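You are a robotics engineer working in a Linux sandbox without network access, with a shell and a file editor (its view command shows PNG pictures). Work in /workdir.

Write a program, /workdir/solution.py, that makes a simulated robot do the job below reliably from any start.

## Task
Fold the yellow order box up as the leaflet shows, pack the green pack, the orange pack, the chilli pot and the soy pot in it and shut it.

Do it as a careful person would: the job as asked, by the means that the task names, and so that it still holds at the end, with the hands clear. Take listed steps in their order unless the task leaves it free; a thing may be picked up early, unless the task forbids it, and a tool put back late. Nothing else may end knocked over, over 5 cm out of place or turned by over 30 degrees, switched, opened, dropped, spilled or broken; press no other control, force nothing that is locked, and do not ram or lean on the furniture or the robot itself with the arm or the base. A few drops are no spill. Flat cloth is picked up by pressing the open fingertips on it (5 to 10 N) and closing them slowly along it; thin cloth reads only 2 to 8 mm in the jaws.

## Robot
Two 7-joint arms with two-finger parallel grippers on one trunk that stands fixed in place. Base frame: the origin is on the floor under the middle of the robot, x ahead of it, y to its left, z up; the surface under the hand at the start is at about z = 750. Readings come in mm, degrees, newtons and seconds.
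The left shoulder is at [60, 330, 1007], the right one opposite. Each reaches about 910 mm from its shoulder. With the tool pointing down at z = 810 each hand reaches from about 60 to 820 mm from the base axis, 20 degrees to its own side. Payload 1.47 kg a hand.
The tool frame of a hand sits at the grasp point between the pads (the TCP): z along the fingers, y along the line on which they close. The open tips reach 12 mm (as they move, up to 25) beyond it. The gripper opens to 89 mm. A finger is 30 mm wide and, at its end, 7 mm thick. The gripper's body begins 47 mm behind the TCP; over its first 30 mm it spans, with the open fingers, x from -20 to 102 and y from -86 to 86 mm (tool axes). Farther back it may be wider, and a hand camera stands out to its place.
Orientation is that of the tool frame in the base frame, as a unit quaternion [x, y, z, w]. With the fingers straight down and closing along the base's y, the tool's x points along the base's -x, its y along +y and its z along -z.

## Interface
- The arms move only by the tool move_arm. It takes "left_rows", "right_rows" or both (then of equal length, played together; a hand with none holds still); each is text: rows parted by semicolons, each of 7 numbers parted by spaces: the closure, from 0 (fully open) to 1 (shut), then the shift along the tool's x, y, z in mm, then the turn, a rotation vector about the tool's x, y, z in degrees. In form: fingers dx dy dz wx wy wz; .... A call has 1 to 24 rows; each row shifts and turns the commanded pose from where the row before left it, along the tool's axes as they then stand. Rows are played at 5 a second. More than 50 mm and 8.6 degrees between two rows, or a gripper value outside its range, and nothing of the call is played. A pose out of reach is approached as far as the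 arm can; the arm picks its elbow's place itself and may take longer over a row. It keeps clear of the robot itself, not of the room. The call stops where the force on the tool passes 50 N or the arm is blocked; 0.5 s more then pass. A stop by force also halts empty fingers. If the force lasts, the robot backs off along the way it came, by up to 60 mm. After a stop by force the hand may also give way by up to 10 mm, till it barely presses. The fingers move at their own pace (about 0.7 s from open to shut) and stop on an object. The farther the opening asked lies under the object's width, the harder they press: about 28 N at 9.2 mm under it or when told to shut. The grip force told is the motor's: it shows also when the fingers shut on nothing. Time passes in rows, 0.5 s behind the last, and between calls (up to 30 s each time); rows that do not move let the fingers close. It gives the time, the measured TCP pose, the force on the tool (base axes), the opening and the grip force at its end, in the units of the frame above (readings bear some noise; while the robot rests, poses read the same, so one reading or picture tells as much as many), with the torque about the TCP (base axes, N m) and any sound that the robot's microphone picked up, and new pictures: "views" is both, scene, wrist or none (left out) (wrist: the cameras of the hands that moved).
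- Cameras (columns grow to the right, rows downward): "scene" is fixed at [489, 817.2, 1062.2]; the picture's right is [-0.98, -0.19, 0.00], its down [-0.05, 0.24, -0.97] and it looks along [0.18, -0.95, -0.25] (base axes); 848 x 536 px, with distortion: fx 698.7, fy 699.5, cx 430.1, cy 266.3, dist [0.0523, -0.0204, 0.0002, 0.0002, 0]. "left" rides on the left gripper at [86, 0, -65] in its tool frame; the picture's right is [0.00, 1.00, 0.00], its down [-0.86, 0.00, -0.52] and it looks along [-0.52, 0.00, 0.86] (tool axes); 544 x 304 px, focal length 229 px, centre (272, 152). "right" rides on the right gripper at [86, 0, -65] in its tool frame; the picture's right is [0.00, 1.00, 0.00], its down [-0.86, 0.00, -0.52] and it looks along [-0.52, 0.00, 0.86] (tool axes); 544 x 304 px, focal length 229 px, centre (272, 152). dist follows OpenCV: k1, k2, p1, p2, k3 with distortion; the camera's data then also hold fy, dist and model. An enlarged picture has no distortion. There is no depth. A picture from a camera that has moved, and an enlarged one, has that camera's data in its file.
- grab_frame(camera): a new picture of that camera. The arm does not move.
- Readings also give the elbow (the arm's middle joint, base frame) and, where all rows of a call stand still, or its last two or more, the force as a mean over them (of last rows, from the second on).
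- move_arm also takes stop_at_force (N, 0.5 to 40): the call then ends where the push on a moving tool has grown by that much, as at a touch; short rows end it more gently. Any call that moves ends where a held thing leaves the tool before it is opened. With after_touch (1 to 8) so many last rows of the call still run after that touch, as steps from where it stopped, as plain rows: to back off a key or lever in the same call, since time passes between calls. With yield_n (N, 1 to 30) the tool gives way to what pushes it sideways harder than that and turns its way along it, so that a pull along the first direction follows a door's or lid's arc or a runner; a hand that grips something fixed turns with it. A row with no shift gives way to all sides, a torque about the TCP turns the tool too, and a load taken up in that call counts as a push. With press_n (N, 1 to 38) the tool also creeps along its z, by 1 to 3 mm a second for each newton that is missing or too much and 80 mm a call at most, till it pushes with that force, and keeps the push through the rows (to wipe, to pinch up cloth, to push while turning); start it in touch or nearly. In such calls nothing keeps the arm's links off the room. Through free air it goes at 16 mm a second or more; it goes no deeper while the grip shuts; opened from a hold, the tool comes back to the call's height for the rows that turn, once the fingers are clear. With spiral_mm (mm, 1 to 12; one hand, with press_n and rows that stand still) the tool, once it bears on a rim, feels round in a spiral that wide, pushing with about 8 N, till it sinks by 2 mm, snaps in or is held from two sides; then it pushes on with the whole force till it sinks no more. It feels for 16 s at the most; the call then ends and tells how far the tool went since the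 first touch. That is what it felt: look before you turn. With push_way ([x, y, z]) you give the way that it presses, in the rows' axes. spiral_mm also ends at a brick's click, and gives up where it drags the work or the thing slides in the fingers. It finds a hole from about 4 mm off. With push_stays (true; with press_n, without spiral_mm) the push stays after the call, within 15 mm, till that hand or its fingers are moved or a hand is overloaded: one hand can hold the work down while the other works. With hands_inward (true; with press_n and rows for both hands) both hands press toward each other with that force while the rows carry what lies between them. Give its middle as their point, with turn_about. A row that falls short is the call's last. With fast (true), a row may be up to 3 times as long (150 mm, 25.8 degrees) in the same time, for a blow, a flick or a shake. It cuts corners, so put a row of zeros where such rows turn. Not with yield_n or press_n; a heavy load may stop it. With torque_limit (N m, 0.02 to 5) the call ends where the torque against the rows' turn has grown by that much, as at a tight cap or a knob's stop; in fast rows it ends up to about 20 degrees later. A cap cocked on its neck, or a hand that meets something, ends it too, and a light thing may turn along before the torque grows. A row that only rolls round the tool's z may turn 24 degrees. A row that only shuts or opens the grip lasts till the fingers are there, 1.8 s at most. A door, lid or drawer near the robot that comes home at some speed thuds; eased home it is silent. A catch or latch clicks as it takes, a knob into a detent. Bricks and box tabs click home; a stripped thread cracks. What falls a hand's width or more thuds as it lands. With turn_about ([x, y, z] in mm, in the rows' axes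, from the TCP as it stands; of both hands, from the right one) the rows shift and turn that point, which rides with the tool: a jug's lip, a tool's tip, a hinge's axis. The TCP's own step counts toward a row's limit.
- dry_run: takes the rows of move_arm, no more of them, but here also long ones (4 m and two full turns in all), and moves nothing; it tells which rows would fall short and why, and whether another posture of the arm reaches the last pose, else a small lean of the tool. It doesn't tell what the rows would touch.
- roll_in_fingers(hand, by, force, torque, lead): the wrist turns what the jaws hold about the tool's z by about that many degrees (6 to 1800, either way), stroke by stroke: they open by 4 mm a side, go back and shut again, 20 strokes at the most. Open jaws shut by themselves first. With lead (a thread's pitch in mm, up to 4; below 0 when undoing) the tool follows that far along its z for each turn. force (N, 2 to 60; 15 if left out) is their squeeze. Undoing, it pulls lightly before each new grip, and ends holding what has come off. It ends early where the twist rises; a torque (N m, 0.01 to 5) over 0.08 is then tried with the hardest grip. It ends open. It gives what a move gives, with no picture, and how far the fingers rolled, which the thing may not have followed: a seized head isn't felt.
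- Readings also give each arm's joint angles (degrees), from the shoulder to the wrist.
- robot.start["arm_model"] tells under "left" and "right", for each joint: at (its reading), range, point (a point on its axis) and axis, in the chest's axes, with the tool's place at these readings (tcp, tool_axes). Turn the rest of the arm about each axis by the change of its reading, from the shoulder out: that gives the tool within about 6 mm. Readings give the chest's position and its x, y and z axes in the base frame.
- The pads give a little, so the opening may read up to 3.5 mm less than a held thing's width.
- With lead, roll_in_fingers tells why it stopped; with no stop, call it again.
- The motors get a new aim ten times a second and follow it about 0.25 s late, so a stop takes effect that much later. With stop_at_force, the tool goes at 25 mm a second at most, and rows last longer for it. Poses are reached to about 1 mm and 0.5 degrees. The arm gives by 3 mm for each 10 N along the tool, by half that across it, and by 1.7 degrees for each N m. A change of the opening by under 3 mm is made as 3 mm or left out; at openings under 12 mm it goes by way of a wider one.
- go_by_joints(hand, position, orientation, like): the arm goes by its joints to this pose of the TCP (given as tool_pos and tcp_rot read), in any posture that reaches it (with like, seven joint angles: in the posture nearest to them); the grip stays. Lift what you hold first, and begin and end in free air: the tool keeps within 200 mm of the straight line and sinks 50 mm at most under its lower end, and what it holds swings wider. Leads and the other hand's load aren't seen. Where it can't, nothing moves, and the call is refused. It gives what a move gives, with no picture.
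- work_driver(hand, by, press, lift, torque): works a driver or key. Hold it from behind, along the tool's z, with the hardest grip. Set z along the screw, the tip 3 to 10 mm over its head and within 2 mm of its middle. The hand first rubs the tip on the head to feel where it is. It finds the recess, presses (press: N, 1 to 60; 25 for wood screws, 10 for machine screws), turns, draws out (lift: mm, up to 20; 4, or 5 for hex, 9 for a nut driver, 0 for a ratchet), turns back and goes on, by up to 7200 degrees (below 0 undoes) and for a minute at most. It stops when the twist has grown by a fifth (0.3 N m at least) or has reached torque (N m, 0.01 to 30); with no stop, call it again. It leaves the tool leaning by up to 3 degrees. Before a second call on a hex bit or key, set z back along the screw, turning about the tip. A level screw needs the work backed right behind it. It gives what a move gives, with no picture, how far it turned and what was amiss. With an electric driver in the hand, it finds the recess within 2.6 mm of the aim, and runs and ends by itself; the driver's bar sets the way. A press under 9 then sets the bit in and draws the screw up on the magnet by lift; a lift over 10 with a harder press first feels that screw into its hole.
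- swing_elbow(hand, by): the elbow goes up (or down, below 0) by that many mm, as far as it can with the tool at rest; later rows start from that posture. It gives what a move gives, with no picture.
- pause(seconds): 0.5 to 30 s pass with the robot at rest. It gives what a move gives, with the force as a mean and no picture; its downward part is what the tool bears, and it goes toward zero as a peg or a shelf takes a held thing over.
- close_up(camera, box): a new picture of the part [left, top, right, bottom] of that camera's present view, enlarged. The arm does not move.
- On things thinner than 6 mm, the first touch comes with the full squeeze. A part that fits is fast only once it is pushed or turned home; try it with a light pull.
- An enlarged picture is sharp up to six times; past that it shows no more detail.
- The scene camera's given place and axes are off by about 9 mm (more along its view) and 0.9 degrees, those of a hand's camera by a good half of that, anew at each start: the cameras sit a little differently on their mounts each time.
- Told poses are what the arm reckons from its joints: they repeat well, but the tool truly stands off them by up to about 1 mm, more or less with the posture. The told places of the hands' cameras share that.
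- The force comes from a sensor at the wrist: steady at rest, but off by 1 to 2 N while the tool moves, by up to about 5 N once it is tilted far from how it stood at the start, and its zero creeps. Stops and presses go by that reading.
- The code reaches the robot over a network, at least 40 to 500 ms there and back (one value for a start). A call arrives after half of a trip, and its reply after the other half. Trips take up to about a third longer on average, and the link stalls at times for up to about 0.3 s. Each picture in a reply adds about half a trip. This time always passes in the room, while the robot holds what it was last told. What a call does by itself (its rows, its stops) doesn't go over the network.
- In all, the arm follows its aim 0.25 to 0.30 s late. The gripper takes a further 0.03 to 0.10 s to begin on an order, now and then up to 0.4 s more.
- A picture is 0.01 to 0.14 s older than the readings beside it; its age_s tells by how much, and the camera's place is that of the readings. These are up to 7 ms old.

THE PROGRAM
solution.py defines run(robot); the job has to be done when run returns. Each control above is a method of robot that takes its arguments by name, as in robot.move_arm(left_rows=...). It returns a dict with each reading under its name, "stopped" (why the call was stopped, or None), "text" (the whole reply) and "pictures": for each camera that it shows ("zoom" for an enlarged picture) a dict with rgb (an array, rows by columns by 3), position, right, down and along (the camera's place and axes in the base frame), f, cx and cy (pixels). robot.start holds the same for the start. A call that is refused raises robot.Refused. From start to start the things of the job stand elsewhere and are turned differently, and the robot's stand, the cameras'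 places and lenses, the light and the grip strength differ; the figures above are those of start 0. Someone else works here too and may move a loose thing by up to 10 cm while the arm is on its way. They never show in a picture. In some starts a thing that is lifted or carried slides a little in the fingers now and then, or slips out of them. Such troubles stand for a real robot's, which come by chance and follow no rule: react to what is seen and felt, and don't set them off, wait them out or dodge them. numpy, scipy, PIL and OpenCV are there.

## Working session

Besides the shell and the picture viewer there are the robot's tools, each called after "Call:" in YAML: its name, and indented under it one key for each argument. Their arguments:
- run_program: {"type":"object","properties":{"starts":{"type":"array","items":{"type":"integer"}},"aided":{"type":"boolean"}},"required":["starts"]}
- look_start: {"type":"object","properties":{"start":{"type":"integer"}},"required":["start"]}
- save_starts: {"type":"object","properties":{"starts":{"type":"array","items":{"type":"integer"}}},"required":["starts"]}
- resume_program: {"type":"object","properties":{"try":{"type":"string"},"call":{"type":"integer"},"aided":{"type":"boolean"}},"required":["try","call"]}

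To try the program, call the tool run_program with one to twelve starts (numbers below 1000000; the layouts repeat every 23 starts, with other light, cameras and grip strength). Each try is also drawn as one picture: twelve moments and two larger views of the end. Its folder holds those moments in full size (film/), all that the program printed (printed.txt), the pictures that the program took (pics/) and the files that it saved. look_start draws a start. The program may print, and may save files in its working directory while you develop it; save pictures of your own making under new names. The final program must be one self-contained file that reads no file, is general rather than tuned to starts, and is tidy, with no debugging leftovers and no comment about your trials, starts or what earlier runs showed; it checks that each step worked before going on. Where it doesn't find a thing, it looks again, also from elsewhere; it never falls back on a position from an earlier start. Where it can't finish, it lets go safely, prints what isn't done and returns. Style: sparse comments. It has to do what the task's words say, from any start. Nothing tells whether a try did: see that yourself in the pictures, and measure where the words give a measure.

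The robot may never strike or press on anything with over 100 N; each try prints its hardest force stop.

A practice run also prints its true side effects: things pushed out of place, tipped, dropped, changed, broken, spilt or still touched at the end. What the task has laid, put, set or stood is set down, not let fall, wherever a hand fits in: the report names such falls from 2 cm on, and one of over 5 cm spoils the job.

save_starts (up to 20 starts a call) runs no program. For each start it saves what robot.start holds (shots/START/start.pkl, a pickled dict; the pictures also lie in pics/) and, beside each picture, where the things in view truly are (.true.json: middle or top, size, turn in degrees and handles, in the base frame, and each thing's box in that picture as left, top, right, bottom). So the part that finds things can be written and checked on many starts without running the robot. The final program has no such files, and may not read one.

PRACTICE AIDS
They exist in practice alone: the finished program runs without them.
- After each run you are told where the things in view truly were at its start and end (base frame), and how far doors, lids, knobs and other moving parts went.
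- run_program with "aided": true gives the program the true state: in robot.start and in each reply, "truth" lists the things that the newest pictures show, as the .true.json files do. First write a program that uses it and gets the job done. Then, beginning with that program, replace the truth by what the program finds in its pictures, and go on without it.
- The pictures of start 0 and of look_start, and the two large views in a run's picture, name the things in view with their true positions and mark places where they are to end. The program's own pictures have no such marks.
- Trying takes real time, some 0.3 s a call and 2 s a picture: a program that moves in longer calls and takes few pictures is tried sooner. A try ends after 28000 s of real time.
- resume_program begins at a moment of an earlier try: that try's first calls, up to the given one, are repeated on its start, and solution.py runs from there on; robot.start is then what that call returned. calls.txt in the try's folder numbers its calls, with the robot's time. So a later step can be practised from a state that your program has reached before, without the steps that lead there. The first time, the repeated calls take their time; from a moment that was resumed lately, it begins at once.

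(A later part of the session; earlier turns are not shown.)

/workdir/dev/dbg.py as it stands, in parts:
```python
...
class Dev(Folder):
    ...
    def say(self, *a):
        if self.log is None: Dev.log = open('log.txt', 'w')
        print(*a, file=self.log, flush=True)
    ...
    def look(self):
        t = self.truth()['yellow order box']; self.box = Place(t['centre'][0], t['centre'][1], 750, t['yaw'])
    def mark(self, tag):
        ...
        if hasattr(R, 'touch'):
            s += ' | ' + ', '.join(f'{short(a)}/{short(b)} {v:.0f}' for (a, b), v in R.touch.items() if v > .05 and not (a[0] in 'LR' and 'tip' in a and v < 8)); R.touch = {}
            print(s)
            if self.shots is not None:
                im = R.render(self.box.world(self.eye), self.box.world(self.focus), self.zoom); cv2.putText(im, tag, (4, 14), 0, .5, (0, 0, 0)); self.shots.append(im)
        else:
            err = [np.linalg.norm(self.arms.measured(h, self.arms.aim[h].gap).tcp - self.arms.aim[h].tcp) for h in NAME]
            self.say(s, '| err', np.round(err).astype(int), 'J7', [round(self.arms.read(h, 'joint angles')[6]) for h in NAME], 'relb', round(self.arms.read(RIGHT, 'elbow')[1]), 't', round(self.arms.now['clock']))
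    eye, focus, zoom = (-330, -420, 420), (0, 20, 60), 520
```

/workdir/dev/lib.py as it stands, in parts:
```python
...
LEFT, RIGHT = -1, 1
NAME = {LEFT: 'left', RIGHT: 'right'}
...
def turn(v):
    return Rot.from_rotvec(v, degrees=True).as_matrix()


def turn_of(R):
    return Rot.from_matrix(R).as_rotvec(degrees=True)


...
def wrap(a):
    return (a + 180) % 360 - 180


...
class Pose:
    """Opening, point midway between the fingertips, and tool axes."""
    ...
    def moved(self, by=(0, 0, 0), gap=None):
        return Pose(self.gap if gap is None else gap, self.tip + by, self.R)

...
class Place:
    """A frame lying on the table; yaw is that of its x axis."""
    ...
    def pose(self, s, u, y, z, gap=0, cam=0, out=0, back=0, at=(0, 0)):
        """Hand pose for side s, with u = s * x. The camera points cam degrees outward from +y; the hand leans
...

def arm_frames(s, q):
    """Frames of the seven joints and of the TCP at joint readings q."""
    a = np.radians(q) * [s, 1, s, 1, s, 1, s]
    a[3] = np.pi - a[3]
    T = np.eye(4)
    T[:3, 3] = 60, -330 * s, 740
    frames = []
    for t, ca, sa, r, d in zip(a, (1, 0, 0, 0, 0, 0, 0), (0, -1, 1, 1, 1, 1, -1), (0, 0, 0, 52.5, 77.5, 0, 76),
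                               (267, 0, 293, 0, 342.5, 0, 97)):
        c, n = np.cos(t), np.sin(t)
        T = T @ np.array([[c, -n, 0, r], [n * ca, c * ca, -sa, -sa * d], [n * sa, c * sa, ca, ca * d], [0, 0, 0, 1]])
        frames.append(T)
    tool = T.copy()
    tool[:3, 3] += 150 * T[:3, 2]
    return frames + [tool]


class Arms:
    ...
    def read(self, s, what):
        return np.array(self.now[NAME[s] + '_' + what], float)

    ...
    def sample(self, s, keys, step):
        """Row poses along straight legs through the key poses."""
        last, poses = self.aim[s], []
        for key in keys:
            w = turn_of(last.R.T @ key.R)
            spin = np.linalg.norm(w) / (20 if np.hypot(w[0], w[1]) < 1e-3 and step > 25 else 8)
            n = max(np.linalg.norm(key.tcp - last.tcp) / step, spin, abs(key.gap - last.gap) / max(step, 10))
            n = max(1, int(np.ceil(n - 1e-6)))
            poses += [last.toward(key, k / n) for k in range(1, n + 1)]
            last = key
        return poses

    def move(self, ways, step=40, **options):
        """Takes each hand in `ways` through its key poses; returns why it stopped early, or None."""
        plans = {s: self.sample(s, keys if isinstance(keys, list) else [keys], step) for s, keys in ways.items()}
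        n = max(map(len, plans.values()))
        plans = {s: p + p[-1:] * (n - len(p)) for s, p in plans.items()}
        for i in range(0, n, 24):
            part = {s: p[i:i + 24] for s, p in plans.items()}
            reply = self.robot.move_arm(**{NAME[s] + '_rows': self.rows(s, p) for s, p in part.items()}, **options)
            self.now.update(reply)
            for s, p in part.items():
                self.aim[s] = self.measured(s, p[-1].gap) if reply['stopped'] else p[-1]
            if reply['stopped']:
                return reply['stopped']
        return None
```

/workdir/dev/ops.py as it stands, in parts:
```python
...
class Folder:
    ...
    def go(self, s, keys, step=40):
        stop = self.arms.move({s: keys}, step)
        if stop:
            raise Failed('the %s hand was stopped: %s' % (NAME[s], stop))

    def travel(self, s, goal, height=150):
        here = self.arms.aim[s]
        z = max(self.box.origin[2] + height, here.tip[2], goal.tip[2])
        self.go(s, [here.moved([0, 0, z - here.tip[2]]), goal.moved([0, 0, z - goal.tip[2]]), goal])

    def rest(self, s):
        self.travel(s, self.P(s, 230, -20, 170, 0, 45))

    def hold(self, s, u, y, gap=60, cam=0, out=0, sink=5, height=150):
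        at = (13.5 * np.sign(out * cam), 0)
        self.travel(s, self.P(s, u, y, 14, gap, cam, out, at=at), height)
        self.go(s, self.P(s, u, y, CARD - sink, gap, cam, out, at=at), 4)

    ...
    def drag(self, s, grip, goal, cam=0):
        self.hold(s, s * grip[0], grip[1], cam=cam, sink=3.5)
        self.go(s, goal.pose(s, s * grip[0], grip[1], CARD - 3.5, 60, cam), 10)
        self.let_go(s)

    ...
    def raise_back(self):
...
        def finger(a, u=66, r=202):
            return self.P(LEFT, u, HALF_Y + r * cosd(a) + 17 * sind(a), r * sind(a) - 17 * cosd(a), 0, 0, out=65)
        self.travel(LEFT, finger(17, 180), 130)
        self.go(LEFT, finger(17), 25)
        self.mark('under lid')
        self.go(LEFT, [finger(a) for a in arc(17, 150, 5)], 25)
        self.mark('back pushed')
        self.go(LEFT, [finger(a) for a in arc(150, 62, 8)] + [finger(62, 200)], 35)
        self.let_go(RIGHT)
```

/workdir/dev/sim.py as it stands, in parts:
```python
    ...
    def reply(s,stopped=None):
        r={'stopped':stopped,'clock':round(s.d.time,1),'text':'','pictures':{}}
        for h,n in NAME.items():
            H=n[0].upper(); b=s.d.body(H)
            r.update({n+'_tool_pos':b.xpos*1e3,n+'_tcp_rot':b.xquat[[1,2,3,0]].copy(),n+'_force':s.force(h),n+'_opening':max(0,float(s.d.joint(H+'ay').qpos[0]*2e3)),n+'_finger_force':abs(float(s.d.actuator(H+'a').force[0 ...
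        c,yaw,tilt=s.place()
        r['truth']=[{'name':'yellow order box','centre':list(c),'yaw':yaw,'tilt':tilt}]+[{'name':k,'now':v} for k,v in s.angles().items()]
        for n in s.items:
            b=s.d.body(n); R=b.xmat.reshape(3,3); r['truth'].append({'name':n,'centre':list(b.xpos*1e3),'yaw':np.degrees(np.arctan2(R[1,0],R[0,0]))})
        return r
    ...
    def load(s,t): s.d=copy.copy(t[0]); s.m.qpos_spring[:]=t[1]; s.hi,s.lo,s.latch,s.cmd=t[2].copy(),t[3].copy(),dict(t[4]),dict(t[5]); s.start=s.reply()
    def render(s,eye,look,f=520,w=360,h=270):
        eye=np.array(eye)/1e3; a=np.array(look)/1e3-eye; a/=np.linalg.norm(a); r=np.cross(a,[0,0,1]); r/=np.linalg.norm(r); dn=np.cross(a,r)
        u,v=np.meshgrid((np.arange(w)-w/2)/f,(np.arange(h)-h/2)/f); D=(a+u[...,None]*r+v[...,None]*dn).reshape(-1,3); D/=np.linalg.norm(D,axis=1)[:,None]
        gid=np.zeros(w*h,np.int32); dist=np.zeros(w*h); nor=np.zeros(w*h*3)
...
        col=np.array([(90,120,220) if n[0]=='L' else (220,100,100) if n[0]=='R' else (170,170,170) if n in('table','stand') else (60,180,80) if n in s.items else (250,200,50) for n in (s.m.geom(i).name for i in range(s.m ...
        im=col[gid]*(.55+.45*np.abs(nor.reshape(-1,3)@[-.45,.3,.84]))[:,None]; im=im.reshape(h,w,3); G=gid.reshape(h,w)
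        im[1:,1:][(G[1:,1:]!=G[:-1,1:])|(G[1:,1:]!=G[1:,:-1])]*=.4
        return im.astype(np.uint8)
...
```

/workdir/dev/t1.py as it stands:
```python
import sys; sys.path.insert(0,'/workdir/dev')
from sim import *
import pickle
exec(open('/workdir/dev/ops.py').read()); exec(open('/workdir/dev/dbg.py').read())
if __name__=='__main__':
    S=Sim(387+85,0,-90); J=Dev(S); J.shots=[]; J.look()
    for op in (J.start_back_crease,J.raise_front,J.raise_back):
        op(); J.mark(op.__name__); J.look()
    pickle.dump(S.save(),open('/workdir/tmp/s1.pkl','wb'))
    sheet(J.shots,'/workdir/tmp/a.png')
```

View /workdir/tmp/a.png

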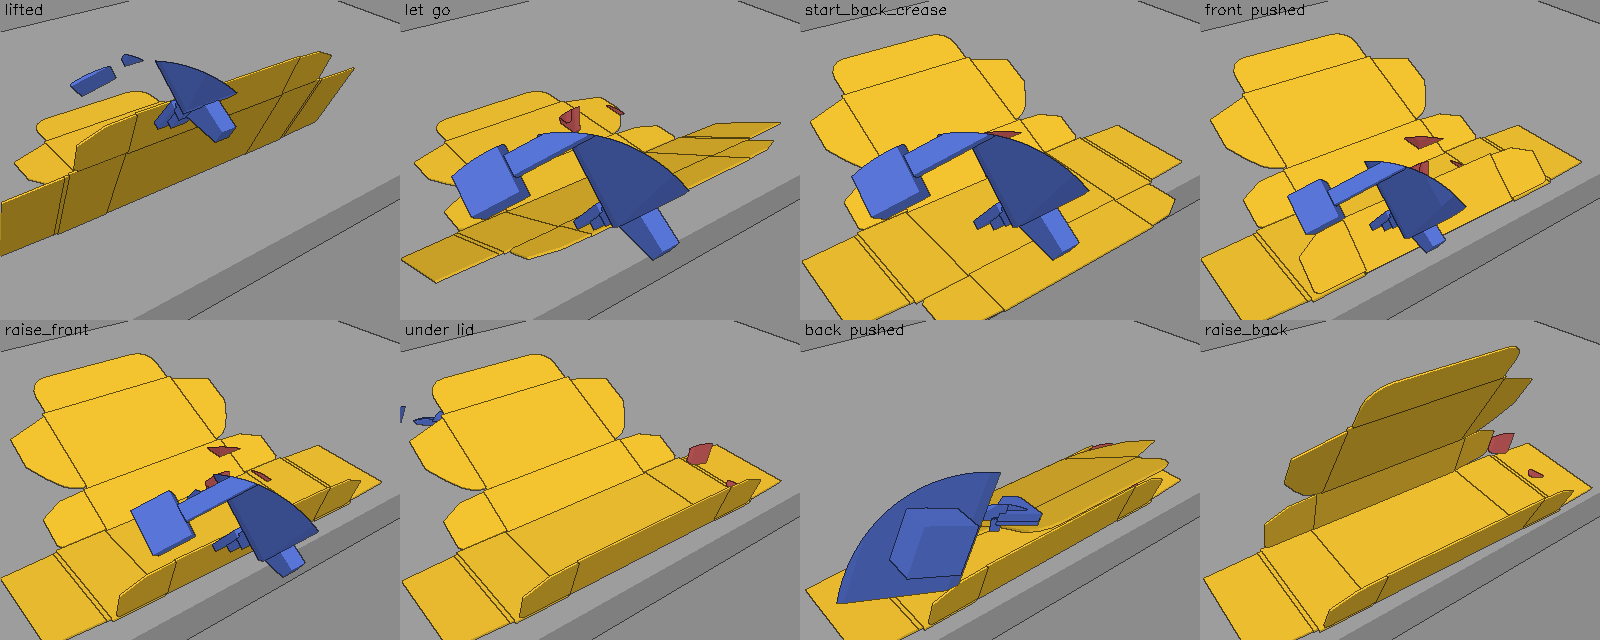

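```bash
cd /workdir; python3 - <<'EOF'
s=open('dev/sim.py').read()
s=s.replace("""        mujoco.mj_multiRay(s.m,s.d,eye,D.ravel(),None,1,-1,gid,dist,nor,w*h,5.)
""","""        nor=nor.reshape(-1,3); m,d=s.m,s.d
        for i in range(w*h): mujoco.mj_ray(m,d,eye,D[i],None,1,-1,gid[i:i+1],nor[i])
""").replace("f=520,w=400,h=320","f=520,w=360,h=270")
open('dev/sim.py','w').write(s)
s=open('dev/ops.py').read()
s=s.replace("self.hold(RIGHT, 172, 0, cam=90, out=18, height=100)","self.hold(RIGHT, 190, 0, cam=90, out=22, height=100)")
open('dev/ops.py','w').write(s)
s=open('dev/dbg.py').read().replace("(0, 20, 50), 620","(0, 20, 60), 520")
open('dev/dbg.py','w').write(s)
EOF
python3 dev/t1.py | tail -2
cat > dev/e5.py <<'EOF'


def run(robot):
    J = Dev(robot); J.look(); A = J.arms
    for s in NAME:
        a = A.aim[s]
        A.move({s: [Pose(0, a.tip, a.R @ turn([0, 0, s * k])) for k in (60, 120, 170)]})
    J.rest(LEFT)
    J.drag(RIGHT, (0, 30), Place(387 + 85, -10, 750, -90)); J.look(); J.drag(RIGHT, (0, 30), Place(387 + 85, -10, 750, -90)); J.look(); J.mark('aligned'); J.say(J.box.origin, J.box.yaw)
    for op in (J.start_back_crease, J.raise_front, J.raise_back):
        op(); J.mark(op.__name__); J.look()
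EOF
./mk dev/lib.py dev/ops.py dev/dbg.py dev/e5.py
```

```text
back pushed: back=132 lid=20 tuck=3 | box [ 0 -2  0] 1 tilt 0 rF[ 0  0 15] | R tipa/Rinner 9, R tipb/Rinner 11, L thicka/tuck 0, Rbe/Router 2, Rfe/Router 1, Lbe/Louter 2, floor/Lbe 4, floor/Rbe 4
raise_back: back=67 lid=8 tuck=0 | box [ 1 -2  0] 1 tilt 0 | floor/Lbe 2, floor/Rbe 2, Lbe/Louter 1, Rbe/Router 1, R tipa/Rinner 8, R tipb/Rinner 8
```

Call:
run_program:
  starts: [36]
  aided: true

```text
start 36: the program crashed; ended at 0 s after 2 calls; force stops 0; side effects: none; picture: runs/008_start36/film.png
truly, at the start (base frame, mm): yellow order box middle [567.0, 32.0, 751.0], turned -98.0 degrees; green pack middle [517.0, 317.0, 764.0], turned -77.0 degrees; yellow order box inside top [571.0, 32.0, 752.0], turned -98.0 degrees; orange pack middle [537.0, -335.0, 764.0], turned -116.0 degrees; chilli pot middle [674.0, 298.0, 764.0], turned -80.0 degrees; soy pot middle [646.0, -359.0, 764.0], turned -61.0 degrees; yellow order box left front ear middle [501.0, 165.0, 751.0], turned to -0.0 degrees (shut 90.0, open 0.0); yellow order box front wall middle [481.0, 45.0, 751.0], turned to 0.0 degrees (shut 90.0, open 0.0); yellow order box left outer wall middle [586.0, 158.0, 751.0], turned to -0.0 degrees (shut 90.0, open 0.0); yellow order box left wall top middle [590.0, 189.0, 751.0], turned to 0.0 degrees (shut 90.0, open 0.0); yellow order box left inner wall middle [595.0, 219.0, 751.0], turned to 0.0 degrees (shut 90.0, open 0.0); yellow order box right inner wall middle [539.0, -154.0, 751.0], turned to 0.0 degrees (shut 90.0, open 0.0); yellow order box right front ear middle [465.0, -75.0, 751.0], turned to -0.0 degrees (shut 90.0, open 0.0); yellow order box right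 wall top middle [544.0, -124.0, 751.0], turned to 0.0 degrees (shut 90.0, open 0.0); yellow order box right outer wall middle [548.0, -93.0, 751.0], turned to -0.0 degrees (shut 90.0, open 0.0); yellow order box left back ear middle [670.0, 140.0, 751.0], turned to 0.0 degrees (shut 90.0, open 0.0)
truly, at the end (base frame, mm): yellow order box middle [567.0, 32.0, 751.0], turned -98.0 degrees; green pack middle [517.0, 317.0, 764.0], turned -77.0 degrees; yellow order box inside top [571.0, 32.0, 752.0], turned -98.0 degrees; orange pack middle [537.0, -335.0, 764.0], turned -116.0 degrees; chilli pot middle [674.0, 298.0, 764.0], turned -80.0 degrees; soy pot middle [646.0, -359.0, 764.0], turned -61.0 degrees; yellow order box left front ear middle [501.0, 165.0, 751.0], turned to -0.0 degrees (shut 90.0, open 0.0); yellow order box front wall middle [481.0, 45.0, 751.0], turned to 0.0 degrees (shut 90.0, open 0.0); yellow order box left outer wall middle [586.0, 158.0, 751.0], turned to -0.0 degrees (shut 90.0, open 0.0); yellow order box left wall top middle [590.0, 189.0, 751.0], turned to 0.0 degrees (shut 90.0, open 0.0); yellow order box left inner wall middle [595.0, 219.0, 751.0], turned to 0.0 degrees (shut 90.0, open 0.0); yellow order box right inner wall middle [539.0, -154.0, 751.0], turned to 0.0 degrees (shut 90.0, open 0.0); yellow order box right front ear middle [465.0, -75.0, 751.0], turned to -0.0 degrees (shut 90.0, open 0.0); yellow order box right wall top middle [544.0, -124.0, 751.0], turned to 0.0 degrees (shut 90.0, open 0.0); yellow order box right outer wall middle [548.0, -93.0, 751.0], turned to -0.0 degrees (shut 90.0, open 0.0); yellow order box left back ear middle [670.0, 140.0, 751.0], turned to 0.0 degrees (shut 90.0, open 0.0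)
truly, parts that move: yellow order box left front ear turns from 90 (shut) to 0 (open) degrees: -0 at the start, -0 to -0 on the way, -0 at the end; yellow order box front wall turns from 90 (shut) to 0 (open) degrees: 0 at the start, 0 to 0 on the way, 0 at the end; yellow order box left outer wall turns from 90 (shut) to 0 (open) degrees: -0 at the start, -0 to -0 on the way, -0 at the end; yellow order box left wall top turns from 90 (shut) to 0 (open) degrees: 0 at the start, 0 to 0 on the way, 0 at the end; yellow order box left inner wall turns from 90 (shut) to 0 (open) degrees: 0 at the start, 0 to 0 on the way, 0 at the end; yellow order box right inner wall turns from 90 (shut) to 0 (open) degrees: 0 at the start, 0 to 0 on the way, 0 at the end; yellow order box right front ear turns from 90 (shut) to 0 (open) degrees: -0 at the start, -0 to -0 on the way, -0 at the end; yellow order box right wall top turns from 90 (shut) to 0 (open) degrees: 0 at the start, 0 to 0 on the way, 0 at the end
Traceback (most recent call last):
  File "solution.py", line 308, in run
    A.move({s: [Pose(0, a.tip, a.R @ turn([0, 0, s * k])) for k in (60, 120, 170)]})
    ~~~~~~^^^^^^^^^^^^^^^^^^^^^^^^^^^^^^^^^^^^^^^^^^^^^^^^^^^^^^^^^^^^^^^^^^^^^^^^^^
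  File "solution.py", line 175, in move
    reply = self.robot.move_arm(**{NAME[s] + '_rows': self.rows(s, p) for s, p in part.items()}, **options)
Refused: row 1 steps farther than a row can; nothing moved
```

```bash
cd /workdir; cat > lg <<'EOF'
#!/bin/bash
cd /workdir; for d in $(ls -d runs/* | tail -${1:-1}); do echo "== $d calls $(wc -l < $d/calls.txt)"; cat $d/log.txt; done
EOF
chmod +x lg; ./lg
```

```text
== runs/008_start36 calls 1cat: runs/008_start36/log.txt: No such file or directory
```

```bash
cd /workdir; python3 - <<'EOF'
s=open('dev/lib.py').read()
s=s.replace("""            w = turn_of(last.R.T @ key.R)
            spin = np.linalg.norm(w) / (20 if np.hypot(w[0], w[1]) < 1e-3 and step > 25 else 8)
""","""            spin = np.linalg.norm(turn_of(last.R.T @ key.R)) / 8.3
""")
s=s.replace("""def arm_frames(s, q):""",'''FORWARD = np.diag([1.0, -1.0, -1.0])


def lean_and_heading(R):
    """Splits tool axes into a lean from the vertical (rotation vector) and the camera's heading."""
    axis = np.cross([0, 0, -1], R[:, 2])
    size = np.linalg.norm(axis)
    lean = axis / max(size, 1e-9) * np.degrees(np.arctan2(size, -R[2, 2]))
    x = turn(-lean) @ R[:, 0]
    return lean, np.degrees(np.arctan2(x[1], x[0]))


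def bearing(s, pose):
    """Heading from the shoulder to the wrist."""
    x, y, _ = pose.tcp - 247 * pose.R[:, 2]
    return np.degrees(np.arctan2(y + 330 * s, x - 60))


def arm_frames(s, q):''')
s=s.replace("""    def move(self, ways,""",'''    def swing(self, s, a, b):
        """Key poses from a to b that roll the hand the way round that its last joint allows."""
        (lean_a, head_a), (lean_b, head_b) = lean_and_heading(a.R), lean_and_heading(b.R)
        near = bearing(s, a) - s * self.read(s, 'joint angles')[6]
        head_a = near + wrap(head_a - near)
        head_b = bearing(s, b) + wrap(head_b - bearing(s, b))
        n = max(1, int(np.ceil(abs(head_b - head_a) / 40)))
        return [Pose(a.gap + t * (b.gap - a.gap), a.tip + t * (b.tip - a.tip),
                     turn(lean_a + t * (lean_b - lean_a)) @ turn([0, 0, head_a + t * (head_b - head_a)]) @ FORWARD)
                for t in np.arange(1, n + 1) / n]

    def move(self, ways,''')
open('dev/lib.py','w').write(s)
s=open('dev/ops.py').read()
s=s.replace("""        self.go(s, [here.moved([0, 0, z - here.tip[2]]), goal.moved([0, 0, z - goal.tip[2]]), goal])""","""        up = here.moved([0, 0, z - here.tip[2]])
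        self.go(s, [up] + self.arms.swing(s, up, goal.moved([0, 0, z - goal.tip[2]])) + [goal])""")
open('dev/ops.py','w').write(s)
s=open('dev/sim.py').read()
s=s.replace("n+'_wrist_torque':np.zeros(3)}","n+'_wrist_torque':np.zeros(3),n+'_joint angles':[0]*6+[-h*wrap(lean_and_heading(s.cmd[h].R)[1]-bearing(h,s.cmd[h]))]}")
open('dev/sim.py','w').write(s)
s=open('dev/e5.py').read()
s=s.replace("""    for s in NAME:
        a = A.aim[s]
        A.move({s: [Pose(0, a.tip, a.R @ turn([0, 0, s * k])) for k in (60, 120, 170)]})
""","")
open('dev/e5.py','w').write(s)
EOF
./mk dev/lib.py dev/ops.py dev/dbg.py dev/e5.py; python3 dev/t1.py | tail -1
```

```text
raise_back: back=67 lid=8 tuck=0 | box [ 1 -2  0] 1 tilt 0 | floor/Lbe 2, floor/Rbe 2, Lbe/Louter 1, Rbe/Router 1, R tipa/Rinner 8, R tipb/Rinner 9
```

Call:
run_program:
  starts: [36]
  aided: true

```text
start 36: the program crashed; ended at 29 s after 15 calls; force stops 0; side effects: none; picture: runs/009_start36/film.png
truly, at the start (base frame, mm): yellow order box middle [567.0, 32.0, 751.0], turned -98.0 degrees; green pack middle [517.0, 317.0, 764.0], turned -77.0 degrees; yellow order box inside top [571.0, 32.0, 752.0], turned -98.0 degrees; orange pack middle [537.0, -335.0, 764.0], turned -116.0 degrees; chilli pot middle [674.0, 298.0, 764.0], turned -80.0 degrees; soy pot middle [646.0, -359.0, 764.0], turned -61.0 degrees; yellow order box left front ear middle [501.0, 165.0, 751.0], turned to -0.0 degrees (shut 90.0, open 0.0); yellow order box front wall middle [481.0, 45.0, 751.0], turned to 0.0 degrees (shut 90.0, open 0.0); yellow order box left outer wall middle [586.0, 158.0, 751.0], turned to -0.0 degrees (shut 90.0, open 0.0); yellow order box left wall top middle [590.0, 189.0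, 751.0], turned to 0.0 degrees (shut 90.0, open 0.0); yellow order box left inner wall middle [595.0, 219.0, 751.0], turned to 0.0 degrees (shut 90.0, open 0.0); yellow order box right inner wall middle [539.0, -154.0, 751.0], turned to 0.0 degrees (shut 90.0, open 0.0); yellow order box right front ear middle [465.0, -75.0, 751.0], turned to -0.0 degrees (shut 90.0, open 0.0); yellow order box right wall top middle [544.0, -124.0, 751.0], turned to 0.0 degrees (shut 90.0, open 0.0); yellow order box right outer wall middle [548.0, -93.0, 751.0], turned to -0.0 degrees (shut 90.0, open 0.0); yellow order box left back ear middle [670.0, 140.0, 751.0], turned to 0.0 degrees (shut 90.0, open 0.0)
truly, at the end (base frame, mm): yellow order box middle [480.0, -2.0, 751.0], turned -92.0 degrees; green pack middle [517.0, 317.0, 764.0], turned -77.0 degrees; yellow order box inside top [484.0, -2.0, 752.0], turned -92.0 degrees; orange pack middle [537.0, -335.0, 764.0], turned -116.0 degrees; chilli pot middle [674.0, 298.0, 764.0], turned -80.0 degrees; soy pot middle [646.0, -359.0, 764.0], turned -61.0 degrees; yellow order box back wall middle [567.0, -5.0, 751.0], turned to -0.0 degrees (shut 90.0, open 0.0); yellow order box front wall middle [394.0, 2.0, 751.0], turned to 0.1 degrees (shut 90.0, open 0.0); yellow order box right outer wall middle [475.0, -129.0, 751.0], turned to 0.0 degrees (shut 90.0, open 0.0); yellow order box right back ear middle [561.0, -127.0, 751.0], turned to 0.0 degrees (shut 90.0, open 0.0); yellow order box left outer wall middle [485.0, 125.0, 751.0], turned to 0.0 degrees (shut 90.0, open 0.0); yellow order box left back ear middle [571.0, 116.0, 751.0], turned to 0.1 degrees (shut 90.0, open 0.0); yellow order box lid middle [653.0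, -9.0, 751.0], turned to -0.0 degrees (shut 90.0, open 0.0); yellow order box right wall top middle [474.0, -159.0, 751.0], turned to 0.0 degrees (shut 90.0, open 0.0); yellow order box right front ear middle [390.0, -120.0, 751.0], turned to 0.0 degrees (shut 90.0, open 0.0); yellow order box left wall top middle [487.0, 156.0, 751.0], turned to 0.0 degrees (shut 90.0, open 0.0)
truly, parts that move: yellow order box left front ear turns from 90 (shut) to 0 (open) degrees: -0 at the start, -0 to -0 on the way, 0 at the end; yellow order box front wall turns from 90 (shut) to 0 (open) degrees: 0 at the start, 0 to 0.1 on the way, 0.1 at the end; yellow order box left outer wall turns from 90 (shut) to 0 (open) degrees: -0 at the start, -0 to -0 on the way, 0 at the end; yellow order box left wall top turns from 90 (shut) to 0 (open) degrees: 0 at the start, 0 to 0 on the way, 0 at the end; yellow order box left inner wall turns from 90 (shut) to 0 (open) degrees: 0 at the start, 0 to 0 on the way, 0 at the end; yellow order box right inner wall turns from 90 (shut) to 0 (open) degrees: 0 at the start, 0 to 0 on the way, 0 at the end; yellow order box right front ear turns from 90 (shut) to 0 (open) degrees: -0 at the start, -0 to -0 on the way, 0 at the end; yellow order box right wall top turns from 90 (shut) to 0 (open) degrees: 0 at the start, 0 to 0 on the way, 0 at the end
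Traceback (most recent call last):
  File "solution.py", line 336, in run
    J.drag(RIGHT, (0, 30), Place(387 + 85, -10, 750, -90)); J.look(); J.drag(RIGHT, (0, 30), Place(387 + 85, -10, 750, -90)); J.look(); J.mark('aligned'); J.say(J.box.origin, J.box.yaw)
                                                                                                                                        ~~~~~~^^^^^^^^^^^
  File "solution.py", line 323, in mark
    s += ' | ' + ', '.join(f'{short(a)}/{short(b)} {v:.0f}' for (a, b), v in R.touch.items() if v > .05 and not (a[0] in 'LR' and 'tip' in a and v < 8)); R.touch = {}
                                                                             ^^^^^^^^^^^^^
AttributeError: 'function' object has no attribute 'items'
```

```bash
cd /workdir; ./lg
```

```text
== runs/009_start36 calls 15cat: runs/009_start36/log.txt: No such file or directory
```

```bash
cd /workdir && cat dev/lib.py
```

```text
import numpy as np
import cv2
from scipy.optimize import least_squares
from scipy.spatial.transform import Rotation as Rot

LEFT, RIGHT = -1, 1
NAME = {LEFT: 'left', RIGHT: 'right'}
FULL = 88.8


class Failed(Exception):
    pass


def turn(v):
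    return Rot.from_rotvec(v, degrees=True).as_matrix()


def turn_of(R):
    return Rot.from_matrix(R).as_rotvec(degrees=True)


def sind(a):
    return np.sin(np.radians(a))


def cosd(a):
    return np.cos(np.radians(a))


def wrap(a):
    return (a + 180) % 360 - 180


# ---------------------------------------------------------------- the blank
# Box frame: origin on the table under the middle of the floor, x to the right, y toward the lid.

CARD = 2.0
HALF_X, HALF_Y, WALL = 98.3, 58.4, 57.0


def blank_panels():
    """name: (parent, point on the crease, axis of the crease, outline as it lies flat)"""
    def both(half):
        return half + [(-x, y) for x, y in reversed(half)]
    corner = [(62 + 24 * cosd(a), 258.5 + 24 * sind(a)) for a in (0, 22.5, 45, 67.5, 90)]
    panels = {
        'floor': (None, (0, 0), (1, 0), both([(98.3, -58.4), (98.3, 58.4)])),
        'front': ('floor', (0, -58.4), (-1, 0), both([(96.8, -115.4), (96.8, -58.4)])),
        'back': ('floor', (0, 58.4), (1, 0), both([(96.0, 58.4), (96.0, 115.2)])),
        'lid': ('back', (0, 115.2), (1, 0), both([(90.5, 115.2), (90.5, 230.3)])),
        'tuck': ('lid', (0, 230.3), (1, 0), both([(86, 230.3)] + corner)),
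    }
    ear = [(96, 60.6), (147, 60.6), (151.3, 64.5), (151.3, 98.5), (126, 112), (96, 114)]
    wing = [(90, 117.5), (97, 118.7), (105, 122), (114, 129), (126, 145), (139.3, 167.5), (139.3, 208.5), (90, 226)]
    for s in (LEFT, RIGHT):
        for name, parent, x, shape in (
                ('front ear', 'front', 96, [(x, -y) for x, y in reversed(ear)]),
                ('back ear', 'back', 96, ear),
                ('wing', 'lid', 90, wing),
                ('outer', 'floor', 98.3, [(98.3, -60), (155.3, -60), (155.3, 60), (98.3, 60)]),
                ('top', ('outer', s), 155.3, [(155.3, -57), (160, -57), (160, 57), (155.3, 57)]),
                ('inner', ('top', s), 160, [(160, -56.5), (217, -53.5), (217, 53.5), (160, 56.5)])):
            outline = [(s * u, y) for u, y in shape]
            panels[name, s] = (parent, (s * x, 0), (0, -s), outline[::s])
    return panels


PANELS = blank_panels()


# ---------------------------------------------------------------- the arms

def reach(gap):
    """How far the fingertips stand beyond the TCP at this opening."""
    return np.sqrt(55 ** 2 - (gap / 2 - 8) ** 2) - 29.7


class Pose:
    """Opening, point midway between the fingertips, and tool axes."""

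    def __init__(self, gap, tip, R):
        self.gap, self.tip, self.R = gap, np.array(tip, float), R

    @property
    def tcp(self):
        return self.tip - self.R[:, 2] * reach(self.gap)

    def moved(self, by=(0, 0, 0), gap=None):
        return Pose(self.gap if gap is None else gap, self.tip + by, self.R)

    def toward(self, other, t):
        return Pose(self.gap + t * (other.gap - self.gap), self.tip + t * (other.tip - self.tip),
                    self.R @ turn(t * turn_of(self.R.T @ other.R)))


class Place:
    """A frame lying on the table; yaw is that of its x axis."""

    def __init__(self, x, y, z, yaw):
        self.origin, self.yaw, self.R = np.array([x, y, z], float), yaw, turn([0, 0, yaw])

    def world(self, p):
        return np.asarray(p, float) @ self.R.T + self.origin

    def local(self, p):
        return (np.asarray(p, float) - self.origin) @ self.R

    def pose(self, s, u, y, z, gap=0, cam=0, out=0, back=0, at=(0, 0)):
        """Hand pose for side s, with u = s * x. The camera points cam degrees outward from +y; the hand leans
        outward and toward +y. The point placed is `at`: (toward the camera, outward at cam = 0) from the tips' middle."""
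        x = np.array([s * sind(cam), cosd(cam), 0])
        down = np.array([0, 0, -1.0])
        R = self.R @ turn([-back, s * out, 0]) @ np.column_stack([x, np.cross(down, x), down])
        return Pose(gap, self.world([s * u, y, z]) - R @ [at[0], s * at[1], 0], R)


FORWARD = np.diag([1.0, -1.0, -1.0])


def lean_and_heading(R):
    """Splits tool axes into a lean from the vertical (rotation vector) and the camera's heading."""
    axis = np.cross([0, 0, -1], R[:, 2])
    size = np.linalg.norm(axis)
    lean = axis / max(size, 1e-9) * np.degrees(np.arctan2(size, -R[2, 2]))
    x = turn(-lean) @ R[:, 0]
    return lean, np.degrees(np.arctan2(x[1], x[0]))


def bearing(s, pose):
    """Heading from the shoulder to the wrist."""
    x, y, _ = pose.tcp - 247 * pose.R[:, 2]
    return np.degrees(np.arctan2(y + 330 * s, x - 60))


def arm_frames(s, q):
    """Frames of the seven joints and of the TCP at joint readings q."""
    a = np.radians(q) * [s, 1, s, 1, s, 1, s]
    a[3] = np.pi - a[3]
    T = np.eye(4)
    T[:3, 3] = 60, -330 * s, 740
    frames = []
    for t, ca, sa, r, d in zip(a, (1, 0, 0, 0, 0, 0, 0), (0, -1, 1, 1, 1, 1, -1), (0, 0, 0, 52.5, 77.5, 0, 76),
                               (267, 0, 293, 0, 342.5, 0, 97)):
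        c, n = np.cos(t), np.sin(t)
        T = T @ np.array([[c, -n, 0, r], [n * ca, c * ca, -sa, -sa * d], [n * sa, c * sa, ca, ca * d], [0, 0, 0, 1]])
        frames.append(T)
    tool = T.copy()
    tool[:3, 3] += 150 * T[:3, 2]
    return frames + [tool]


class Arms:
    def __init__(self, robot):
        self.robot, self.now = robot, dict(robot.start)
        self.aim = {s: self.measured(s) for s in NAME}

    def read(self, s, what):
        return np.array(self.now[NAME[s] + '_' + what], float)

    def measured(self, s, gap=None):
        gap = min(float(self.read(s, 'opening')), FULL) if gap is None else gap
        R = Rot.from_quat(self.read(s, 'tcp_rot')).as_matrix()
        return Pose(gap, self.read(s, 'tool_pos') + R[:, 2] * reach(gap), R)

    def rows(self, s, poses):
        last, rows = self.aim[s], []
        for p in poses:
            row = [np.clip(1 - p.gap / FULL, 0, 1), *last.R.T @ (p.tcp - last.tcp), *turn_of(last.R.T @ p.R)]
            rows.append(' '.join('%.4f' % v for v in row))
            last = p
        return '; '.join(rows)

    def sample(self, s, keys, step):
        """Row poses along straight legs through the key poses."""
        last, poses = self.aim[s], []
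        for key in keys:
            spin = np.linalg.norm(turn_of(last.R.T @ key.R)) / 8.3
            n = max(np.linalg.norm(key.tcp - last.tcp) / step, spin, abs(key.gap - last.gap) / max(step, 10))
            n = max(1, int(np.ceil(n - 1e-6)))
            poses += [last.toward(key, k / n) for k in range(1, n + 1)]
            last = key
        return poses

    def swing(self, s, a, b):
        """Key poses from a to b that roll the hand the way round that its last joint allows."""
        (lean_a, head_a), (lean_b, head_b) = lean_and_heading(a.R), lean_and_heading(b.R)
        near = bearing(s, a) - s * self.read(s, 'joint angles')[6]
        head_a = near + wrap(head_a - near)
        head_b = bearing(s, b) + wrap(head_b - bearing(s, b))
        n = max(1, int(np.ceil(abs(head_b - head_a) / 40)))
        return [Pose(a.gap + t * (b.gap - a.gap), a.tip + t * (b.tip - a.tip),
                     turn(lean_a + t * (lean_b - lean_a)) @ turn([0, 0, head_a + t * (head_b - head_a)]) @ FORWARD)
                for t in np.arange(1, n + 1) / n]

    def move(self, ways, step=40, **options):
        """Takes each hand in `ways` through its key poses; returns why it stopped early, or None."""
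        plans = {s: self.sample(s, keys if isinstance(keys, list) else [keys], step) for s, keys in ways.items()}
        n = max(map(len, plans.values()))
        plans = {s: p + p[-1:] * (n - len(p)) for s, p in plans.items()}
        for i in range(0, n, 24):
            part = {s: p[i:i + 24] for s, p in plans.items()}
            reply = self.robot.move_arm(**{NAME[s] + '_rows': self.rows(s, p) for s, p in part.items()}, **options)
            self.now.update(reply)
            for s, p in part.items():
                self.aim[s] = self.measured(s, p[-1].gap) if reply['stopped'] else p[-1]
            if reply['stopped']:
                return reply['stopped']
        return None
```

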